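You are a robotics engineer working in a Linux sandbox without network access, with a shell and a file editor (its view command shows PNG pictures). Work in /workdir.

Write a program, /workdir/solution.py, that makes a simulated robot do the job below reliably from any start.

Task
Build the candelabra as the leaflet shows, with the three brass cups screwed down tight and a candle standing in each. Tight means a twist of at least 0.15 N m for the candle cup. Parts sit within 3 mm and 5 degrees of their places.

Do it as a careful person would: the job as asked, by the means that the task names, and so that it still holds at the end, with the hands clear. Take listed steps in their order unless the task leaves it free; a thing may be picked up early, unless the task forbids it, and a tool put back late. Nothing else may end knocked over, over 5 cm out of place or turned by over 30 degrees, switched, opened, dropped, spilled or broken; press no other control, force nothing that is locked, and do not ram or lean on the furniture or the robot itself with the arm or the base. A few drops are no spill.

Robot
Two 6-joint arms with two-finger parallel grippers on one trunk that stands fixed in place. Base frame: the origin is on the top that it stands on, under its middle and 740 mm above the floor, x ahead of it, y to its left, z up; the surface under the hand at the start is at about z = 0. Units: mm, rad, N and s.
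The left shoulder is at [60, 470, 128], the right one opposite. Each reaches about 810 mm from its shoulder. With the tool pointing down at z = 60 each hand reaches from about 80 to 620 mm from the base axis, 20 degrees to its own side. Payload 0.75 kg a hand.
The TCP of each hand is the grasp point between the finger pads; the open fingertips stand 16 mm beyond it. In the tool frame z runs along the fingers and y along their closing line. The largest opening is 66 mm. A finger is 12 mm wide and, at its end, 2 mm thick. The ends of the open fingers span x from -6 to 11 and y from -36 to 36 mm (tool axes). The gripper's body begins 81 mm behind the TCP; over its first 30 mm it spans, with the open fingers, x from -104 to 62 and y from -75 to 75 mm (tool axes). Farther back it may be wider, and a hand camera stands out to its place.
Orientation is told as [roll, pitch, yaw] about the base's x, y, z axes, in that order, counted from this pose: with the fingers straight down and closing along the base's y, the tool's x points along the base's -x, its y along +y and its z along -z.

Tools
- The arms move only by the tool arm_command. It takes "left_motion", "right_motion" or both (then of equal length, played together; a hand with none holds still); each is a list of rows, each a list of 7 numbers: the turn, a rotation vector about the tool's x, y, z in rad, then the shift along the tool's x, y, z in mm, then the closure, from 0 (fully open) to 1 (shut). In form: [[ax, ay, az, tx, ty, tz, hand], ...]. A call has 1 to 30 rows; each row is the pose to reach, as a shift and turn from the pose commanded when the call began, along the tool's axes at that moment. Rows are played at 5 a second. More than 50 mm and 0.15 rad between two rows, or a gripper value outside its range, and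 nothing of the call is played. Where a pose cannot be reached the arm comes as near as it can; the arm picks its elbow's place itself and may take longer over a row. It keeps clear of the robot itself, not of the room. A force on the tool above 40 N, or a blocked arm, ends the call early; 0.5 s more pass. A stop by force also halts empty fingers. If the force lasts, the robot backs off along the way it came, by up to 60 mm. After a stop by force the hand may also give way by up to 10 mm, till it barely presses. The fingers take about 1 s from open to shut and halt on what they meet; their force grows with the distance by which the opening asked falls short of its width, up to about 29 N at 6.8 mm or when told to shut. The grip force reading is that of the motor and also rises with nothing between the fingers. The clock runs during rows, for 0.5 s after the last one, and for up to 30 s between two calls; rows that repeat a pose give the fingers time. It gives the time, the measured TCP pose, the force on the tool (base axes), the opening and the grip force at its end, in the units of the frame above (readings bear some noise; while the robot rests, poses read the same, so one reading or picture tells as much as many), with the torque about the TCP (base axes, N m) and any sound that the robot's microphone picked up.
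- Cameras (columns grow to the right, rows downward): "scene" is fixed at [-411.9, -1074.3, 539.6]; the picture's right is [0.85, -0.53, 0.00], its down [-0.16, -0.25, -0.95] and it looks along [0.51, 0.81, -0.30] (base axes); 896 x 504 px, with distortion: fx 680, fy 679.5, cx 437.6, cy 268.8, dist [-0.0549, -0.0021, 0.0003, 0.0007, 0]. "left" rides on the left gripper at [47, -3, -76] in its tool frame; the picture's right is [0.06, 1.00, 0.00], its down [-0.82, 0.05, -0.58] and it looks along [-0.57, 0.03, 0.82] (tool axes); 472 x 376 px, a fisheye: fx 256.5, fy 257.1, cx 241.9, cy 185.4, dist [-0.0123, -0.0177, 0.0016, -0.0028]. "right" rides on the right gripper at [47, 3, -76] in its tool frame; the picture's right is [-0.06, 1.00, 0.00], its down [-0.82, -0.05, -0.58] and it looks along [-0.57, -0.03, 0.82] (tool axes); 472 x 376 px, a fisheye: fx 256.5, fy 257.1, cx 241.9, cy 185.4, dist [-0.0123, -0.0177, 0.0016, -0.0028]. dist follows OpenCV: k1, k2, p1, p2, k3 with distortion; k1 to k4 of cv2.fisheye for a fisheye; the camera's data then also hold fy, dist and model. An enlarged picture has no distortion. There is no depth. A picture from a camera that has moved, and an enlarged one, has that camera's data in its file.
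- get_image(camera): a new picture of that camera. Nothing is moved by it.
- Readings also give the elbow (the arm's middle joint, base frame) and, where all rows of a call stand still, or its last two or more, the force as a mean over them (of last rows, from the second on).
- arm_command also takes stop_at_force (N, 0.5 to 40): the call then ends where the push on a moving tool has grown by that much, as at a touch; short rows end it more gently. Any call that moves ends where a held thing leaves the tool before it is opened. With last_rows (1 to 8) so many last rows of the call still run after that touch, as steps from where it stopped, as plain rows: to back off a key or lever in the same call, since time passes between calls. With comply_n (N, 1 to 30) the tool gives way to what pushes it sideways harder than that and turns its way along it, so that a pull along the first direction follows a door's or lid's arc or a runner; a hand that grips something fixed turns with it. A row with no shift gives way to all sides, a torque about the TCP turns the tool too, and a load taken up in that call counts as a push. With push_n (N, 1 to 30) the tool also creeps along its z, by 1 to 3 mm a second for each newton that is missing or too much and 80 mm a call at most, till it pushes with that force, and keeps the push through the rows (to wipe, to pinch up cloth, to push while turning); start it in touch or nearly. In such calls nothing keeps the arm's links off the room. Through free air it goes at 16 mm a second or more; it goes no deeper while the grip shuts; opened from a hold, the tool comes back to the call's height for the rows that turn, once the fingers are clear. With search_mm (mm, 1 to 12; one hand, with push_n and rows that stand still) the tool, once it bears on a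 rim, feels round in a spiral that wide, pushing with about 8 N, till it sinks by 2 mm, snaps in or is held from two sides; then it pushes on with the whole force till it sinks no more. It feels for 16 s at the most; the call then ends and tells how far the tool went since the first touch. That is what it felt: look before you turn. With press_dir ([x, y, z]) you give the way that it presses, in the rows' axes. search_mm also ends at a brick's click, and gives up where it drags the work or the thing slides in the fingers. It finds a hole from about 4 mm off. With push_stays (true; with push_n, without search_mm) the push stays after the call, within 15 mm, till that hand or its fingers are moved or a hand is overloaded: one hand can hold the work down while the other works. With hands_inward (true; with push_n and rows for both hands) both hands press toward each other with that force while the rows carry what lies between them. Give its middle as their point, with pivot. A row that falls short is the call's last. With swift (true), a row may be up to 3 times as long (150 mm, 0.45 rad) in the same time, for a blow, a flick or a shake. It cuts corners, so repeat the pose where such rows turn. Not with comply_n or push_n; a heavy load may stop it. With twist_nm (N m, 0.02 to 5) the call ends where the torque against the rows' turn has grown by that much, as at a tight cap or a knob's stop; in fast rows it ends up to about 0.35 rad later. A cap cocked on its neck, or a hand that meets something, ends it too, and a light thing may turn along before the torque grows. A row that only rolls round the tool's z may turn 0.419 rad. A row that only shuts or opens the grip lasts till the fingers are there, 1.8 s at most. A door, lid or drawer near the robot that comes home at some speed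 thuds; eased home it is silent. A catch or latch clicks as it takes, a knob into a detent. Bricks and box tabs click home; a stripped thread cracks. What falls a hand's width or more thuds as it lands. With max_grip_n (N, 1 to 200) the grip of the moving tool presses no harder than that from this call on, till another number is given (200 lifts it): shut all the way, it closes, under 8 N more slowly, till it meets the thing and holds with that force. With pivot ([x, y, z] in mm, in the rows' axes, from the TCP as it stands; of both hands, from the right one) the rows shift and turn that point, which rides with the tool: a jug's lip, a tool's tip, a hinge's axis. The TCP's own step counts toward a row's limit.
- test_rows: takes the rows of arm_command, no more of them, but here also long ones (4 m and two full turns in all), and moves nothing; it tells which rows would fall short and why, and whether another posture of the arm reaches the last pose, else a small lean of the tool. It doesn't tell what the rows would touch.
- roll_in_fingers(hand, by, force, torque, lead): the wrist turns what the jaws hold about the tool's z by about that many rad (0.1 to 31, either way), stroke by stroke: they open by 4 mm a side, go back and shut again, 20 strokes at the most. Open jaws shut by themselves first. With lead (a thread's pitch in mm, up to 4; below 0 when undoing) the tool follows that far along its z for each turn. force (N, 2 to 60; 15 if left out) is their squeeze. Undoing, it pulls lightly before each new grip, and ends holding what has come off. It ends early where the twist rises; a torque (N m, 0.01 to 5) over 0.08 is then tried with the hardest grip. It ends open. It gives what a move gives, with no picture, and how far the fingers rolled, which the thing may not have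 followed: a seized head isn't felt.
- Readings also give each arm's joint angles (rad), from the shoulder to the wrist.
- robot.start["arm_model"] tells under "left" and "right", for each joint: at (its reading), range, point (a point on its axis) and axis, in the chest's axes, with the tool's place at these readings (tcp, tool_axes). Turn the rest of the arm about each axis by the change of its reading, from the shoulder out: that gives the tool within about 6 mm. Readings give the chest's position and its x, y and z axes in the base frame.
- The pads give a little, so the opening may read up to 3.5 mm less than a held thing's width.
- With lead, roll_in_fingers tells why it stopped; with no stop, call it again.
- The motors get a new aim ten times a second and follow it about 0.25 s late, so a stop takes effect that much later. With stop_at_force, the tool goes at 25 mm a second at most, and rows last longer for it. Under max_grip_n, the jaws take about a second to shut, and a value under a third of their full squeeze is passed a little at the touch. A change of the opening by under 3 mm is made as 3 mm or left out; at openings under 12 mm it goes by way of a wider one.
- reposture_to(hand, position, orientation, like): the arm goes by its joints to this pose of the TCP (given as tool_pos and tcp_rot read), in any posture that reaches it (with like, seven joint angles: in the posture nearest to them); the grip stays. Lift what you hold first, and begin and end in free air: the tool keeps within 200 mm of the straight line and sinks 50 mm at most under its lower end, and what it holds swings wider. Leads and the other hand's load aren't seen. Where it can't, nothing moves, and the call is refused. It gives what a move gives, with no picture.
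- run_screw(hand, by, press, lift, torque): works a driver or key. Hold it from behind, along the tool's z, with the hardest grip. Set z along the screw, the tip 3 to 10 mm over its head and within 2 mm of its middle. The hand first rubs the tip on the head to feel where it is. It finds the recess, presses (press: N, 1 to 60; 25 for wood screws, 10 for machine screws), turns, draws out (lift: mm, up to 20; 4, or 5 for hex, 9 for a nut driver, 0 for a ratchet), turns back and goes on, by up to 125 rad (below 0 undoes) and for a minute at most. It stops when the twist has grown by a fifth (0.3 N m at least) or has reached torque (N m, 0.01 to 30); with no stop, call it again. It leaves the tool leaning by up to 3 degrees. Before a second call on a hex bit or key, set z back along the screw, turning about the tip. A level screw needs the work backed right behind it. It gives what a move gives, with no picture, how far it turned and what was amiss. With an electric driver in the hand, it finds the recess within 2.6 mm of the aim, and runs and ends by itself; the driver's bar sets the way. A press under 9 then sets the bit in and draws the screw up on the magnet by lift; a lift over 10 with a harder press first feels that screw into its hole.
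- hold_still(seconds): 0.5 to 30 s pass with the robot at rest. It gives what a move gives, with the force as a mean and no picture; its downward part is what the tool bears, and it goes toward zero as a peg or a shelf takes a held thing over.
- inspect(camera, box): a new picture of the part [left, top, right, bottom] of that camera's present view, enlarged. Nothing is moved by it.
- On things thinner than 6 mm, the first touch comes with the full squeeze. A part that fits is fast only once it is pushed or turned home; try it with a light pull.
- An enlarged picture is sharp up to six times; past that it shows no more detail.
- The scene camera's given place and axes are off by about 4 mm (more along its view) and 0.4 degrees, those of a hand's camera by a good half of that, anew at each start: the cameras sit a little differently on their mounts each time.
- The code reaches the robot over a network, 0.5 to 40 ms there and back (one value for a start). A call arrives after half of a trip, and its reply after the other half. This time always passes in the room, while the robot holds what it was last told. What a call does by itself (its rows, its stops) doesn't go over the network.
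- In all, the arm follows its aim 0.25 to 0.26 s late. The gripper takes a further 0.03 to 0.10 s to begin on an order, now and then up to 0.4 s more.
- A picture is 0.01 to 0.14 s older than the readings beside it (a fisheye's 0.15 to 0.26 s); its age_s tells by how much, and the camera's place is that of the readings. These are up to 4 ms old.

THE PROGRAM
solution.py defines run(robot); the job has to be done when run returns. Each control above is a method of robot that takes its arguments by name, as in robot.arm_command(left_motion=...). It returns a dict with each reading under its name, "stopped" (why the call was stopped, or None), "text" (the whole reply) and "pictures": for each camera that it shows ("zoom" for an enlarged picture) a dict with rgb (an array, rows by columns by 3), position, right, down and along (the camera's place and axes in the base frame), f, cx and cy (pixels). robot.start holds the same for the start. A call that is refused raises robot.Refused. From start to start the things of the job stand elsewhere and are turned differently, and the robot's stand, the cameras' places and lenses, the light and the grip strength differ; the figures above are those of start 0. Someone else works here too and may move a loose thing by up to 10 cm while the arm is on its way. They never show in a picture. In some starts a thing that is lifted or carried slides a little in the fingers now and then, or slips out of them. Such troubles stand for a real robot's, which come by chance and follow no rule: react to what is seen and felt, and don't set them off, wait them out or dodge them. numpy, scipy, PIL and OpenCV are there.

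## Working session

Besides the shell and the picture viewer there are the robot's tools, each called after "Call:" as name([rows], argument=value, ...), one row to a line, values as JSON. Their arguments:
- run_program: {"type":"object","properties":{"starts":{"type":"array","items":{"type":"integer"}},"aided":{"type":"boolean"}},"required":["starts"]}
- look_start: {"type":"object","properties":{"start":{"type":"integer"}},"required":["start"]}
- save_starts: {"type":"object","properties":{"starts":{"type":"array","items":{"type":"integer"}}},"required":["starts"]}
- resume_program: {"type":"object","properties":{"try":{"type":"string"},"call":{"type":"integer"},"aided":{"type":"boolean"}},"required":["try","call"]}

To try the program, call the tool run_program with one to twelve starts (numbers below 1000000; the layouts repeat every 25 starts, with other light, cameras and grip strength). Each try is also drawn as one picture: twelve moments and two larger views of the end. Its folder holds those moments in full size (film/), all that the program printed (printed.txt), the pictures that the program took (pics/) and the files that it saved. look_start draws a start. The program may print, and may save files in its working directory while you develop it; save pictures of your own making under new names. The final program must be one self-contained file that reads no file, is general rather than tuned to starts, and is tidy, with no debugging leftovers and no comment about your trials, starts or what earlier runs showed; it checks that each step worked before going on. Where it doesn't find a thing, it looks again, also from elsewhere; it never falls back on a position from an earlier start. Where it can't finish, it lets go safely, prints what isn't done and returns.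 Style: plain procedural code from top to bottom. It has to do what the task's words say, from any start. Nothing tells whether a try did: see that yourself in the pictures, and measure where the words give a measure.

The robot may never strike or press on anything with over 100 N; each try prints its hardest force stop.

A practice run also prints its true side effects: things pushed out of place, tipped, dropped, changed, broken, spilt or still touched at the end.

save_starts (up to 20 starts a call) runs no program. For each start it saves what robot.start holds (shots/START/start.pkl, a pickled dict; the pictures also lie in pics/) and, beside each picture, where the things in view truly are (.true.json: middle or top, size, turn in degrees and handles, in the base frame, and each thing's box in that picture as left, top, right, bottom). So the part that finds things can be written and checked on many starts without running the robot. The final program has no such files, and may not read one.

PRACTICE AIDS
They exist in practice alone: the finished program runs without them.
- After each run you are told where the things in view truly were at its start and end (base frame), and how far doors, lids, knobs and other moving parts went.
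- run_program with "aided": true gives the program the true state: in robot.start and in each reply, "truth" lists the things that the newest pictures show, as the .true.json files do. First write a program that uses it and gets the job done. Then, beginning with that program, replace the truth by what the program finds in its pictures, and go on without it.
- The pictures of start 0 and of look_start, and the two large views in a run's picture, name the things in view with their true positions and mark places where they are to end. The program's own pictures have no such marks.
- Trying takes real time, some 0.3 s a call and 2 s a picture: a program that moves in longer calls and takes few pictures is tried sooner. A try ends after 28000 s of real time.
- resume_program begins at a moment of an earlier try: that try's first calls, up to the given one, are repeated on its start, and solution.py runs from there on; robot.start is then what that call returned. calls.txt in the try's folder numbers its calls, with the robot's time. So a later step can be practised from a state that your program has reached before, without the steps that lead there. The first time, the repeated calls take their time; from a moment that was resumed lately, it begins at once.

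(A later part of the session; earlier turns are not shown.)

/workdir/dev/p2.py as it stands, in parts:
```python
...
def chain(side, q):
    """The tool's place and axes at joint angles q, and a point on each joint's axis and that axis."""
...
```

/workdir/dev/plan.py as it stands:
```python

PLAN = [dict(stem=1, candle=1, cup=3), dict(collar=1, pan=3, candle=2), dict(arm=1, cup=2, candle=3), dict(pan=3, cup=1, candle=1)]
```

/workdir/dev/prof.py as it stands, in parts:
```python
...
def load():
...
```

View /workdir/dev/a.png

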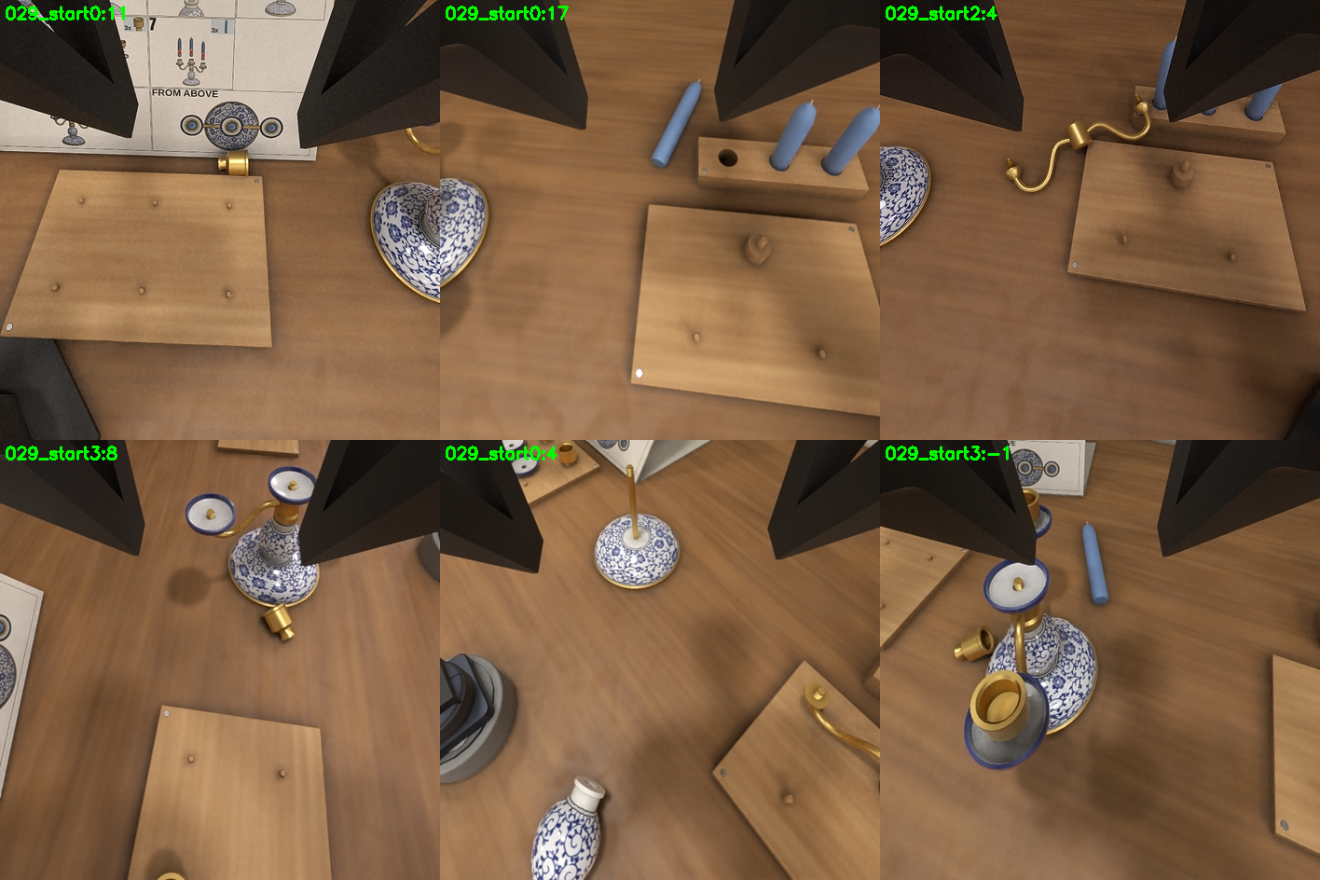

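```bash
cd /workdir && grep -B9 -A14 "pan slipped" runs/029_start0/log.txt | grep -v "home\|foot ok\|arm ok" | cut -c1-150 | head -16; grep -B6 "foot slipped" runs/028_start4/log.txt | cut -c1-130; python3 - <<'EOF'
import pickle, numpy as np
exec(''.join(open(f'/workdir/dev/p{i}.py').read() for i in range(1, 5)))
np.set_printoptions(precision=0, suppress=True)
for run, t in (('029_start0', 505), ('028_start4', 126)):
    f = pickle.load(open(f'runs/{run}/dev.pkl', 'rb'))['follow']
    print(run, [(round(x[1], 1), chain(x[0], x[5])[0].round().tolist()) for x in f if t - 12 < x[1] < t + 5])
EOF
grep -n "left the tool" runs/029_start0/calls.txt runs/028_start4/calls.txt | head -3 | cut -c1-200
```

```text
[500]  see#203 l pan ok q0.85 s1 sh1.0 mv[-0.2  0.  -0.3][ 0.2 -0.1 -0.1] d97 err[ 5.8 -3.1 -0.9] true[219.0, 449.0, 19.0] tilt1/0 yaw-179.0
[502] gap 49.4 28.2
[502]  see#204 l pan ok q0.89 s1 sh0.8 mv[ 1.9  0.6 -0.1][0.3 0.3 0.2] d97 err[ 4.6 -4.3 -1.1] true[220.0, 450.0, 19.0] tilt0/0 yaw-180.0
[502] hold [ 0.1  0.5 -1. ] [0.3 0.3 0.1]
[505] !! stopped in row 6 (left hand): the held thing left the tool; the commanded pose is now the measured one | 
[505] TROUBLE the pan slipped out of the fingers
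[509] way 28 0 [40, 87]
[513] way 28 0 [88, 130]
[519] way 28 0 [131, 130]
[520] try pan 1.19 at [227. 449.   6.] [0. 0. 1.]
[520]  see#207 l pan ok q0.87 s0 sh1.0 mv[ 0.2  1.  -5.4][0.7 0.3 0.3] d447 err[ 8.6 -0.7 -6.5] true[218.0, 450.0, 19.0] tilt1/0 yaw174.0
[520] try pan 0.86 at [229. 455.  19.] [ 0.  0. -1.]
[520]  see#208 l pan ok q0.51 s1 sh1.0 mv[-1.7  1.  -7.6][5.2 0.5 0.4] d447 err[11.3  4.6 -6.4] true[218.0, 450.0, 19.0] tilt1/180 yaw174.0
[520] try pan 0.49 at [232. 442.  19.] [ 0.  0. -1.]
[520]  see#209 l pan ok q0.51 s7 sh1.0 mv[ 8.5  6.4 -1.8][5.  0.5 0.5] d448 err[13.6 -8.  -6.5] true[218.0, 450.0, 19.0] tilt1/180 yaw174.0
[520] try pan 0.49 at [220. 437.   6.] [0. 0. 1.]
[118] TROUBLE the foot is not where it was expected
[122]  see#64 l foot NO q0.05 s0 sh0.8 mv[  1.8  -4.2 -10. ][4.9 0.5 0.4] d189 err[ 27.1 -21.   28.9] true[242.0, 64.0, 99.0] tilt
[122]  see#65 l foot NO q0.06 s3 sh0.8 mv[  2.8 -13.   -6. ][0.9 0.9 0.9] d197 err[ 27.1 -21.1  29. ] true[242.0, 64.0, 99.0] tilt
[122]  see#66 l foot NO q0.21 s6 sh0.8 mv[ 15.7 -38.9 -28.3][17.5  4.8  4.8] d196 err[ 27.2 -21.1  29. ] true[242.0, 64.0, 99.0] t
[122]    home [ -5.6   0.2 -38.9] [-1.9 -1.6 -1. ]
[126] !! stopped in row 5 (left hand): the held thing left the tool; the commanded pose is now the measured one | 
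[126] TROUBLE the foot slipped out of the fingers
029_start0 [(494.4, [221.0, 453.0, 95.0]), (496.7, [220.0, 453.0, 61.0]), (499.0, [219.0, 451.0, 32.0]), (500.0, [220.0, 452.0, 32.0]), (508.8, [223.0, 454.0, 111.0])]
028_start4 [(117.6, [236.0, 130.0, 170.0]), (121.6, [255.0, 46.0, 182.0]), (129.2, [240.0, 45.0, 189.0]), (130.2, [277.0, -392.0, 334.0])]
```

```bash
cd /workdir; ls; ls dev; wc -l dev/p?.py dev/x1.py dev/dbg.py dev/drop.py dev/plan.py; cat dev/build.sh
```

```text
__pycache__
dev
pics
runs
shots
solution.py
start0
__pycache__
a.png
an1.pkl
an1.py
an2.py
an2_10.pkl
an2_10.png
an2_15.pkl
an2_15.png
an2_22.pkl
an2_22.png
an2_3.pkl
an2_3.png
an3.py
an4.py
an5.py
an6.py
an7.py
b.png
build.sh
dbg.py
drop.py
ed.py
exp1.py
exp2.py
exp3.py
exp4.py
exp5.py
geo.py
lib0.py
m0.png
m12.png
m18.png
m24.png
m6.png
mont.py
p1.py
p1_old.py
p2.py
p3.py
p4.py
p5.py
p5_old.py
p6.py
p6_old.py
p7.py
plan.py
plot.py
prof.pkl
prof.py
prof2.py
sum.sh
t1.py
tab.py
tab.txt
tpeg.py
twide.py
vis0.py
wides.py
x1.py
x2.py
x3.py
x4.py
x5.py
  154 dev/p1.py
  227 dev/p2.py
  286 dev/p3.py
  302 dev/p4.py
  214 dev/p5.py
  519 dev/p6.py
   80 dev/p7.py
   52 dev/x1.py
  113 dev/dbg.py
   39 dev/drop.py
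    2 dev/plan.py
 1988 total
#!/bin/bash
# build.sh X... : development build with dev/X.py as the job
cd /workdir; cat dev/p[1-7].py dev/dbg.py $(for x in "$@"; do echo dev/$x.py; done) > solution.py; python3 -m py_compile solution.py
```

```bash
cd /workdir; cat dev/p1.py dev/p2.py
```

```text
import time

import cv2
import numpy as np
from scipy.spatial.transform import Rotation

UP = np.array([0.0, 0.0, 1.0])

# ---------------------------------------------------------------- the kit's shapes

# Sections of the turned parts in mm. A row: radius, height, the line seen at that corner, the outline of
# the side that follows (0 none, 1 any contrast, 2 china on a warmer ground) and that side's colour
# (0 unseen, 1 brass, 2 china, 3 blue).
SECTIONS = {
    'foot': [(0, 0, 0, 0, 0), (62, 0, 1, 1, 1), (62, 6.3, 1, 1, 1), (59.9, 7.5, 2, 2, 2), (58.1, 12.5, 0, 2, 2),
             (55.7, 18, 0, 2, 2), (48.2, 23.4, 0, 2, 2), (40.1, 28.2, 0, 2, 2), (30, 31.8, 0, 2, 2),
             (18, 34, 0, 0, 2), (4, 34, 0, 0, 0), (0, 34, 0, 0, 0)],
    'rod': [(0, 34, 0, 0, 0), (4, 34, 1, 1, 0), (4, 153.4, 1, 0, 0), (3.95, 153.5, 0, 1, 0), (3.95, 163.4, 0, 1, 0),
            (3, 166, 1, 0, 0), (0, 166, 0, 0, 0)],
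    'stem': [(4.8, 2, 0, 0, 0), (5.7, 0, 0, 0, 0), (17, 0, 1, 1, 2), (17, 4.1, 1, 1, 2), (13, 8, 0, 2, 2),
             (17.4, 13.3, 0, 2, 2), (22.2, 20.5, 0, 2, 2), (24.8, 27.2, 0, 2, 2), (26.1, 36, 0, 2, 2),
             (24.8, 44.7, 0, 2, 2), (21.3, 51.9, 0, 2, 2), (16.3, 57.8, 0, 2, 2), (11.9, 62.2, 0, 1, 2),
             (11.9, 69.9, 0, 1, 2), (13.9, 72, 1, 1, 2), (14, 75, 1, 0, 2), (6, 75, 1, 0, 0), (4.8, 73, 0, 0, 0)],
    'collar': [(4.8, 2, 0, 0, 0), (5.5, 0, 0, 0, 0), (11, 0, 1, 1, 1), (14, 3, 1, 1, 1), (14, 11, 1, 1, 1),
               (11, 14, 1, 0, 1), (5.6, 14, 1, 0, 0), (4.8, 12, 0, 0, 0)],
    'hub': [(4.8, 2, 0, 0, 0), (5.5, 0, 0, 0, 0), (11, 0, 1, 1, 1), (13, 2, 1, 1, 1), (13, 28, 1, 1, 1),
            (11, 30, 1, 0, 1), (5.5, 30, 1, 0, 0), (4.6, 28.8, 1, 0, 0)],
    'stud': [(0, -12, 0, 0, 0), (5, -12, 1, 1, 1), (11, -4, 1, 1, 1), (11, 0, 1, 0, 1), (3.95, 0, 1, 1, 1),
             (3.95, 10.3, 0, 1, 1), (3, 13, 1, 0, 1), (0, 13, 0, 0, 0)],
    'tube': [(0, -5.5, 0, 0, 0), (4, -5.5, 0, 0, 0), (4, -5, 0, 0, 0), (4, -4.9, 0, 1, 1), (4, 4.9, 0, 0, 0),
             (4, 5.5, 0, 0, 0), (0, 5.5, 0, 0, 0)],
    'pan': [(4.6, 0, 0, 0, 0), (13.3, 0, 1, 1, 0), (13.9, 2.4, 0, 1, 0), (24.6, 5.8, 0, 1, 3), (26, 7.3, 0, 1, 3),
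            (26, 13, 1, 0, 3), (24, 13, 1, 0, 3), (22.5, 8.4, 1, 0, 2), (13, 5.6, 0, 0, 2), (4.6, 5.4, 1, 0, 0)],
    'cup': [(3.4, 9, 0, 0, 0), (3.4, 0, 0, 0, 0), (8.5, 0, 1, 1, 1), (8.5, 2.5, 0, 1, 1), (7.6, 5, 0, 1, 1),
            (7.6, 9, 0, 1, 1), (14, 13.4, 1, 1, 1), (14, 32, 0, 1, 1), (15, 33, 1, 1, 1), (15, 36, 1, 0, 1),
            (12.4, 36, 1, 0, 1), (10.7, 34, 1, 0, 1), (10.7, 15.2, 1, 0, 1), (0, 15, 0, 0, 0), (0, 9, 0, 0, 0)],
    'candle': [(0, 0, 0, 0, 0), (9.9, 0, 1, 1, 3), (10.5, 1.8, 0, 1, 3), (10.5, 117.7, 0, 1, 3), (8.1, 132.9, 0, 1, 3),
               (3, 140, 1, 0, 3), (0, 140, 0, 0, 0)],
}
# The middle line of a branch of the brass arm (out from the hub, height), and the seats of its studs.
BRANCH = np.array([(13, 14.5), (24, 16.4), (33.3, 12.4), (41.9, 2), (49.8, -9.3), (58.6, -17.6), (67.7, -20.4),
                   (78.2, -17), (86.3, -9.5), (90, 1)])
STUDS = np.array([(90.0, 0, 14), (-90.0, 0, 14)])


def turn(vector):
    return Rotation.from_rotvec(vector).as_matrix()


def turn_of(matrix):
    return Rotation.from_matrix(matrix).as_rotvec()


def unit(v):
    return v / np.maximum(np.linalg.norm(v, axis=-1, keepdims=True), 1e-9)


def skew(v):
    return np.array([[0, -v[2], v[1]], [v[2], 0, -v[0]], [-v[1], v[0], 0]])


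def make_shape(section):
    """A section with its sides' directions, and its solid both as a mask of 8 cells a mm and as a stack of discs."""
    rows = np.array(section, float)
    low = rows[:, 1].min() - 1
    mask = np.zeros((int((rows[:, 1].max() + 2 - low) * 8), int((rows[:, 0].max() + 2) * 8)), np.uint8)
    cv2.fillPoly(mask, [np.int32(np.round((rows[:, :2] - [0, low]) * 128))], 1, shift=4)
    mask = cv2.erode(mask, np.ones((5, 5), np.uint8), borderType=cv2.BORDER_REPLICATE)
    side = np.roll(rows[:, :2], -1, 0) - rows[:, :2]
    slabs = [(max(r, r + dr), z, z + dz) for (r, z), (dr, dz) in zip(rows[:, :2], side) if dz > 0.9]
    return dict(rows=rows, side=side, normal=unit(side[:, ::-1] * [1, -1]), mask=mask > 0, low=low, slabs=slabs,
                middle=UP * (rows[:, 1].max() + rows[:, 1].min()) / 2,
                radius=np.hypot(rows[:, 0].max(), np.ptp(rows[:, 1]) / 2))


def make_parts(kind):
    """The turned shapes that a thing consists of, each with its place and axes in the thing."""
    if kind != 'arm':
        return [(make_shape(SECTIONS[name]), np.zeros(3), np.eye(3)) for name in ([kind, 'rod'] if kind == 'foot' else [kind])]
    hub, stud, tube = (make_shape(SECTIONS[name]) for name in ('hub', 'stud', 'tube'))
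    parts = [(hub, np.zeros(3), np.eye(3))] + [(stud, seat, np.eye(3)) for seat in STUDS]
    for sign in (1, -1):
        for (x, z), (dx, dz) in zip((BRANCH[1:] + BRANCH[:-1]) / 2, np.diff(BRANCH, axis=0)):
            parts.append((tube, np.array([sign * x, 0, z]), turn([0, np.arctan2(sign * dx, dz), 0])))
    return parts


PARTS = {kind: make_parts(kind) for kind in ('foot', 'stem', 'collar', 'arm', 'pan', 'cup', 'candle')}


def underside(kind, axes):
    """How high over its origin the lowest point of a thing with these axes lies."""
    heights = []
    for shape, offset, turned in PARTS[kind]:
        up = (axes @ turned)[2, 2]
        heights.append((axes @ offset)[2] + (shape['rows'][:, :2] @ [-np.sqrt(max(0, 1 - up ** 2)), up]).min())
    return min(heights)


def hidden(shape, points, eye):
    """Which points the shape hides from the eye (all in the shape's frame)."""
    ray = unit(eye - points)
    near = ((shape['middle'] - points) * ray).sum(1)
    half = shape['radius'] ** 2 - ((shape['middle'] - points) ** 2).sum(1) + near ** 2
    result = np.zeros(len(points), bool)
    k = np.flatnonzero((half > 0) & (near > -shape['radius']))
    first = np.maximum(near[k] - np.sqrt(half[k]), 0.3)
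    last = np.clip(near[k] + np.sqrt(half[k]), first, np.linalg.norm(eye - points[k], axis=1))
    steps = first[:, None] + (last - first)[:, None] * np.linspace(0, 1, int(min(90, 3 * shape['radius'])))
    x, y, z = (points[k, i, None] + ray[k, i, None] * steps for i in range(3))
    mask = shape['mask']
    column = np.minimum((np.hypot(x, y) * 8 + 0.5).astype(int), mask.shape[1] - 1)
    row = np.clip(((z - shape['low']) * 8 + 0.5).astype(int), 0, mask.shape[0] - 1)
    result[k] = mask[row, column].any(1)
    return result


def outline(shape, eye, step):
    """Samples of a shape as the eye sees it. A row: point, tangent, outward normal, kind (1, 2: an edge; below 0: a colour)."""
    rows, side, normal = shape['rows'], shape['side'], shape['normal']
    far, bearing = np.hypot(eye[0], eye[1]), np.arctan2(eye[1], eye[0])
    found = []

    def add(i, part, angle, along_side, kind, outward):
        part, angle = np.broadcast_arrays(part, angle)
        c, s, one = np.cos(angle), np.sin(angle), np.ones(len(angle))
        r, z = (rows[i, :2] + side[i] * part[:, None]).T
        tangent = [side[i, 0] * c, side[i, 0] * s, side[i, 1] * one] if along_side else [-s, c, 0 * one]
        found.append(np.c_[r * c, r * s, z, *tangent, outward[0] * c, outward[0] * s, outward[1] * one, kind * one])

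    def facing(i, angle):
        return normal[i, 0] * (far * np.cos(angle - bearing) - rows[i, 0]) + normal[i, 1] * (eye[2] - rows[i, 1]) > 0

    for i, (r, z, line, edge, colour) in enumerate(rows):
        length = np.hypot(*side[i])
        if r > 0:
            count = int(max(12, 2 * np.pi * r / step))
            angle = bearing + (np.arange(count) + 0.5) * 2 * np.pi / count
            before, after = facing(i - 1, angle), facing(i, angle)
            kind = line or edge or rows[i - 1, 3]
            convex = normal[i - 1] @ side[i] < 0
            if kind:
                add(i, 0.0, angle[((before != after) & convex) | (before & after & (line > 0))], False, kind, normal[i - 1] + normal[i])
        if edge and abs(normal[i, 0]) > 1e-3 and length > 0.4 * step:
            cosine = (r - normal[i, 1] * (eye[2] - z) / normal[i, 0]) / max(far, 1e-6)
            count = max(1, round(length / step))
            for sign in (1, -1) if abs(cosine) < 1 else ():
                add(i, (np.arange(count) + 0.5) / count, bearing + sign * np.arccos(cosine), True, edge, normal[i])
        count = int(length * np.pi * (2 * r + side[i, 0]) / (3 * step) ** 2) if colour else 0
        if count:
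            part, angle = (np.arange(count) + 0.5) / count, np.arange(count) * 2.4
            front = facing(i, angle)
            add(i, part[front], angle[front], False, -colour, normal[i])
    return np.vstack(found)


# ---------------------------------------------------------------- the arms' geometry

SHOULDERS = {'left': np.array([60.0, 470, 128]), 'right': np.array([60.0, -470, 128])}
MIRRORS = {'left': np.array([-1, 1, 1, -1, 1, -1]), 'right': np.ones(6)}
ELBOW, FOREARM, WRIST = np.array([59.55, 0, 300]), 300.0, 199.72
LOWEST = np.array([-2.95, -1.75, 0.1, -2.95, -1.75, -2.95])
HIGHEST = np.array([2.95, 1.18, 2.9, 2.95, 2.14, 2.95])
DOWN = np.diag([-1.0, 1, -1])


def about_y(angle):
    c, s = np.cos(angle), np.sin(angle)
    return np.array([[c, 0, s], [0, 1, 0], [-s, 0, c]])


def about_z(angle):
    c, s = np.cos(angle), np.sin(angle)
    return np.array([[c, -s, 0], [s, c, 0], [0, 0, 1]])


def chain(side, q):
    """The tool's place and axes at joint angles q, and a point on each joint's axis and that axis."""
    upper = about_z(q[0]) @ about_y(q[1])
    fore = upper @ about_y(q[2])
    palm = fore @ about_z(q[3]) @ about_y(q[4])
    shoulder = SHOULDERS[side]
    elbow = shoulder + upper @ ELBOW
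    wrist = elbow + fore[:, 2] * FOREARM
    return (wrist + palm[:, 2] * WRIST, palm @ about_z(q[5]), np.array([shoulder, shoulder, elbow, wrist, wrist, wrist]),
            np.array([UP, upper[:, 1], fore[:, 1], fore[:, 2], palm[:, 1], palm[:, 2]]))


def solve(side, place, axes, near):
    """The joint angles for a tool pose, with the wrist bent as at near; None where it is out of reach."""
    wrist = place - WRIST * axes[:, 2] - SHOULDERS[side]
    upper, crank = np.linalg.norm(ELBOW), np.arctan2(ELBOW[0], ELBOW[2])
    cosine = (wrist @ wrist - upper ** 2 - FOREARM ** 2) / (2 * upper * FOREARM)
    if abs(cosine) > 1:
        return None
    bend = np.arccos(cosine)
    waist = np.arctan2(wrist[1], wrist[0])
    lift = np.arctan2(np.hypot(*wrist[:2]), wrist[2]) - np.arctan2(FOREARM * np.sin(bend), upper + FOREARM * cosine) - crank
    m = (about_z(waist) @ about_y(lift + bend + crank)).T @ axes
    both = [np.array([waist, lift, bend + crank, np.arctan2(s * m[1, 2], s * m[0, 2]), s * np.arccos(np.clip(m[2, 2], -1, 1)),
                      np.arctan2(s * m[2, 1], -s * m[2, 0])]) for s in (1, -1)]
    return min(both, key=lambda q: np.abs(q - near)[3:5].sum())


# ---------------------------------------------------------------- what the robot believes

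# One Kalman filter holds every uncertain quantity: for each hand its joints' offsets (fixed ones and
# ones that wander with the posture) and the shift of its base, and the pose of each camera and thing
# in the frame of whatever carries it (a hand, another thing or the table).
state = {}
hands = {}
things = []
WANDER = 0.0015


def enlist(entry, sigmas):
    size = len(state['cov'])
    state['cov'] = np.pad(state['cov'], (0, len(sigmas)))
    entry['at'] = slice(size, size + len(sigmas))
    state['cov'][entry['at'], entry['at']] = np.diag(np.square(sigmas))
    state['entries'].append(entry)
    return entry


def true_joints(hand, q):
    return q + hand['error'][:6] + hand['error'][6:12]


def lever(place, axes):
    """Maps a small shift and turn of a frame at place, given along axes, to a twist about the base's origin."""
    return np.block([[axes, skew(place) @ axes], [np.zeros((3, 3)), axes]])


def pose_of(frame):
    """A frame's place and axes in the base frame."""
    if frame is None:
        return np.zeros(3), np.eye(3)
    if 'joints' in frame:
        place, axes = chain(frame['side'], true_joints(frame, frame['joints']))[:2]
        return place + frame['error'][12:], axes
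    place, axes = pose_of(frame['on'])
    return place + axes @ frame['place'], axes @ frame['axes']


def slopes_of(frame):
    """How a frame's pose depends on the filter's quantities."""
    if frame is None:
        return np.zeros((6, len(state['cov'])))
    if 'joints' in frame:
        points, axes = chain(frame['side'], true_joints(frame, frame['joints']))[2:]
        twists = np.r_[np.cross(points + frame['error'][12:], axes).T, axes.T]
        slopes = slopes_of(None)
        slopes[:, frame['at']] = np.c_[twists, twists, np.eye(6, 3)]
        return slopes
    slopes = slopes_of(frame['on'])
    slopes[:, frame['at']] += lever(pose_of(frame)[0], pose_of(frame['on'])[1])
    return slopes


def relative(frame, other, point=np.zeros(3)):
    """A point of frame and frame's axes as seen from other, with their slopes."""
    (place, axes), (origin, view) = pose_of(frame), pose_of(other)
    place = place + axes @ point
    slopes = np.linalg.solve(lever(place, view), slopes_of(frame) - slopes_of(other))
    return view.T @ (place - origin), view.T @ axes, slopes


def amend(change):
    for entry in state['entries']:
        step = change[entry['at']]
        if 'joints' in entry:
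            entry['error'] = entry['error'] + step
        else:
            entry['place'], entry['axes'] = entry['place'] + step[:3], turn(step[3:]) @ entry['axes']


def learn(frame, other, point, place, axes, weights, extra=0.0):
    """Takes in that frame's point and axes were found at place and axes as seen from other; weights whiten that."""
    total, carry = np.zeros(len(state['cov'])), np.eye(len(state['cov']))
    for _ in range(3):
        now, now_axes, slopes = relative(frame, other, point)
        slopes = weights @ slopes @ carry
        miss = weights @ np.r_[place - now, turn_of(axes @ now_axes.T)] + extra + slopes @ total
        spread = state['cov'] @ slopes.T
        gain = np.linalg.solve(slopes @ spread + np.eye(len(weights)), spread.T).T
        amend(gain @ miss - total)
        total = gain @ miss
        for at in (entry['at'].start for entry in state['entries'] if entry.get('on', entry) is None):
            carry[at:at + 3, at + 3:at + 6] = -skew(total[at:at + 3])
    cov = carry @ (state['cov'] - gain @ spread.T) @ carry.T
    state['cov'] = (cov + cov.T) / 2


def loosen(thing, sigmas, axes=np.eye(3), about=None):
    """Allows for an unseen shift and turn of a thing, along axes and about a point in the frame of what carries it."""
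    spread = lever(np.zeros(3) if about is None else about - thing['place'], axes) * sigmas
    state['cov'][thing['at'], thing['at']] += spread @ spread.T


def settle(thing, on, place, axes, sigmas):
    """Says anew where a thing is, forgetting what was known of it."""
    thing.update(on=on, place=np.array(place, float), axes=axes)
    state['cov'][thing['at']] = 0
    state['cov'][:, thing['at']] = 0
    loosen(thing, sigmas)


def hand_over(thing, on):
    """From now on the thing moves with another carrier."""
    place, axes, slopes = relative(thing, on)
    change = np.eye(len(state['cov']))
    change[thing['at']] = slopes
    state['cov'] = change @ state['cov'] @ change.T
    thing.update(on=on, place=place, axes=axes)


def new_thing(kind):
    return enlist(dict(kind=kind, on=None, place=np.zeros(3), axes=np.eye(3), sunk=-99, fitted=False, astray=False), [1.0] * 6)


def known(thing):
    return any(other is thing for other in things)


def forget(thing):
    things[:] = [other for other in things if other is not thing]


def lose(thing):
    """Notes that a thing may lie in any way, somewhere below where it was last."""
    hand_over(thing, None)
    forget(thing)
    thing['astray'] = True


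def part_of(frame, whole):
    return frame is not None and (frame is whole or part_of(frame.get('on'), whole))


def note_joints(hand, q):
    keep = np.exp(-np.linalg.norm(q - hand['joints']) / 0.6 - 0.003)
    wander = np.arange(hand['at'].start + 6, hand['at'].start + 12)
    state['cov'][wander] *= keep
    state['cov'][:, wander] *= keep
    state['cov'][wander, wander] += WANDER ** 2 * (1 - keep ** 2)
    hand['error'][6:12] *= keep
    hand['joints'] = q


def read_pose(reply, side):
    return np.array(reply[side + '_tool_pos']), Rotation.from_euler('xyz', reply[side + '_tcp_rot']).as_matrix() @ DOWN


def read_joints(reply, side):
    return np.array(reply[side + '_joint angles'])[[0, 1, 3, 4, 5, 6]] * MIRRORS[side]


def camera_axes(picture):
    return np.array([picture['right'], picture['down'], picture['along']], float).T


def white_balance(rgb):
    """The factors that give the table's wood its usual colour."""
    red, green, blue = rgb.reshape(-1, 3).T.astype(float)
    wood = (red > 70) & (red < 245) & (blue < 0.75 * red)
    return np.array([1, 0.725, 0.47]) / [np.median(part[wood] / red[wood]) for part in (red, green, blue)]


def begin(robot):
    state.clear()
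    state.update(robot=robot, cov=np.zeros((0, 0)), entries=[], fixtures=[])
    things.clear()
    for side in SHOULDERS:
        place, axes = read_pose(robot.start, side)
        picture = robot.start['pictures'][side]
        hand = hands[side] = dict(side=side, joints=read_joints(robot.start, side), error=np.zeros(15), lens=picture,
                                  mount=(axes.T @ (picture['position'] - place), axes.T @ camera_axes(picture)),
                                  tint=white_balance(picture['rgb']), aim=(place + 6 * UP, axes), closure=0.0,
                                  gap=robot.start[side + '_finger_gap'], reply=robot.start)
        enlist(hand, [0.018, 0.012, 0.015, 0.08, 0.03, 0.05] + [WANDER] * 6 + [4.0, 4.0, 2.5])
        hand['camera'] = enlist(dict(on=hand, place=hand['mount'][0], axes=hand['mount'][1]), [1.8] * 3 + [0.004] * 3)
```

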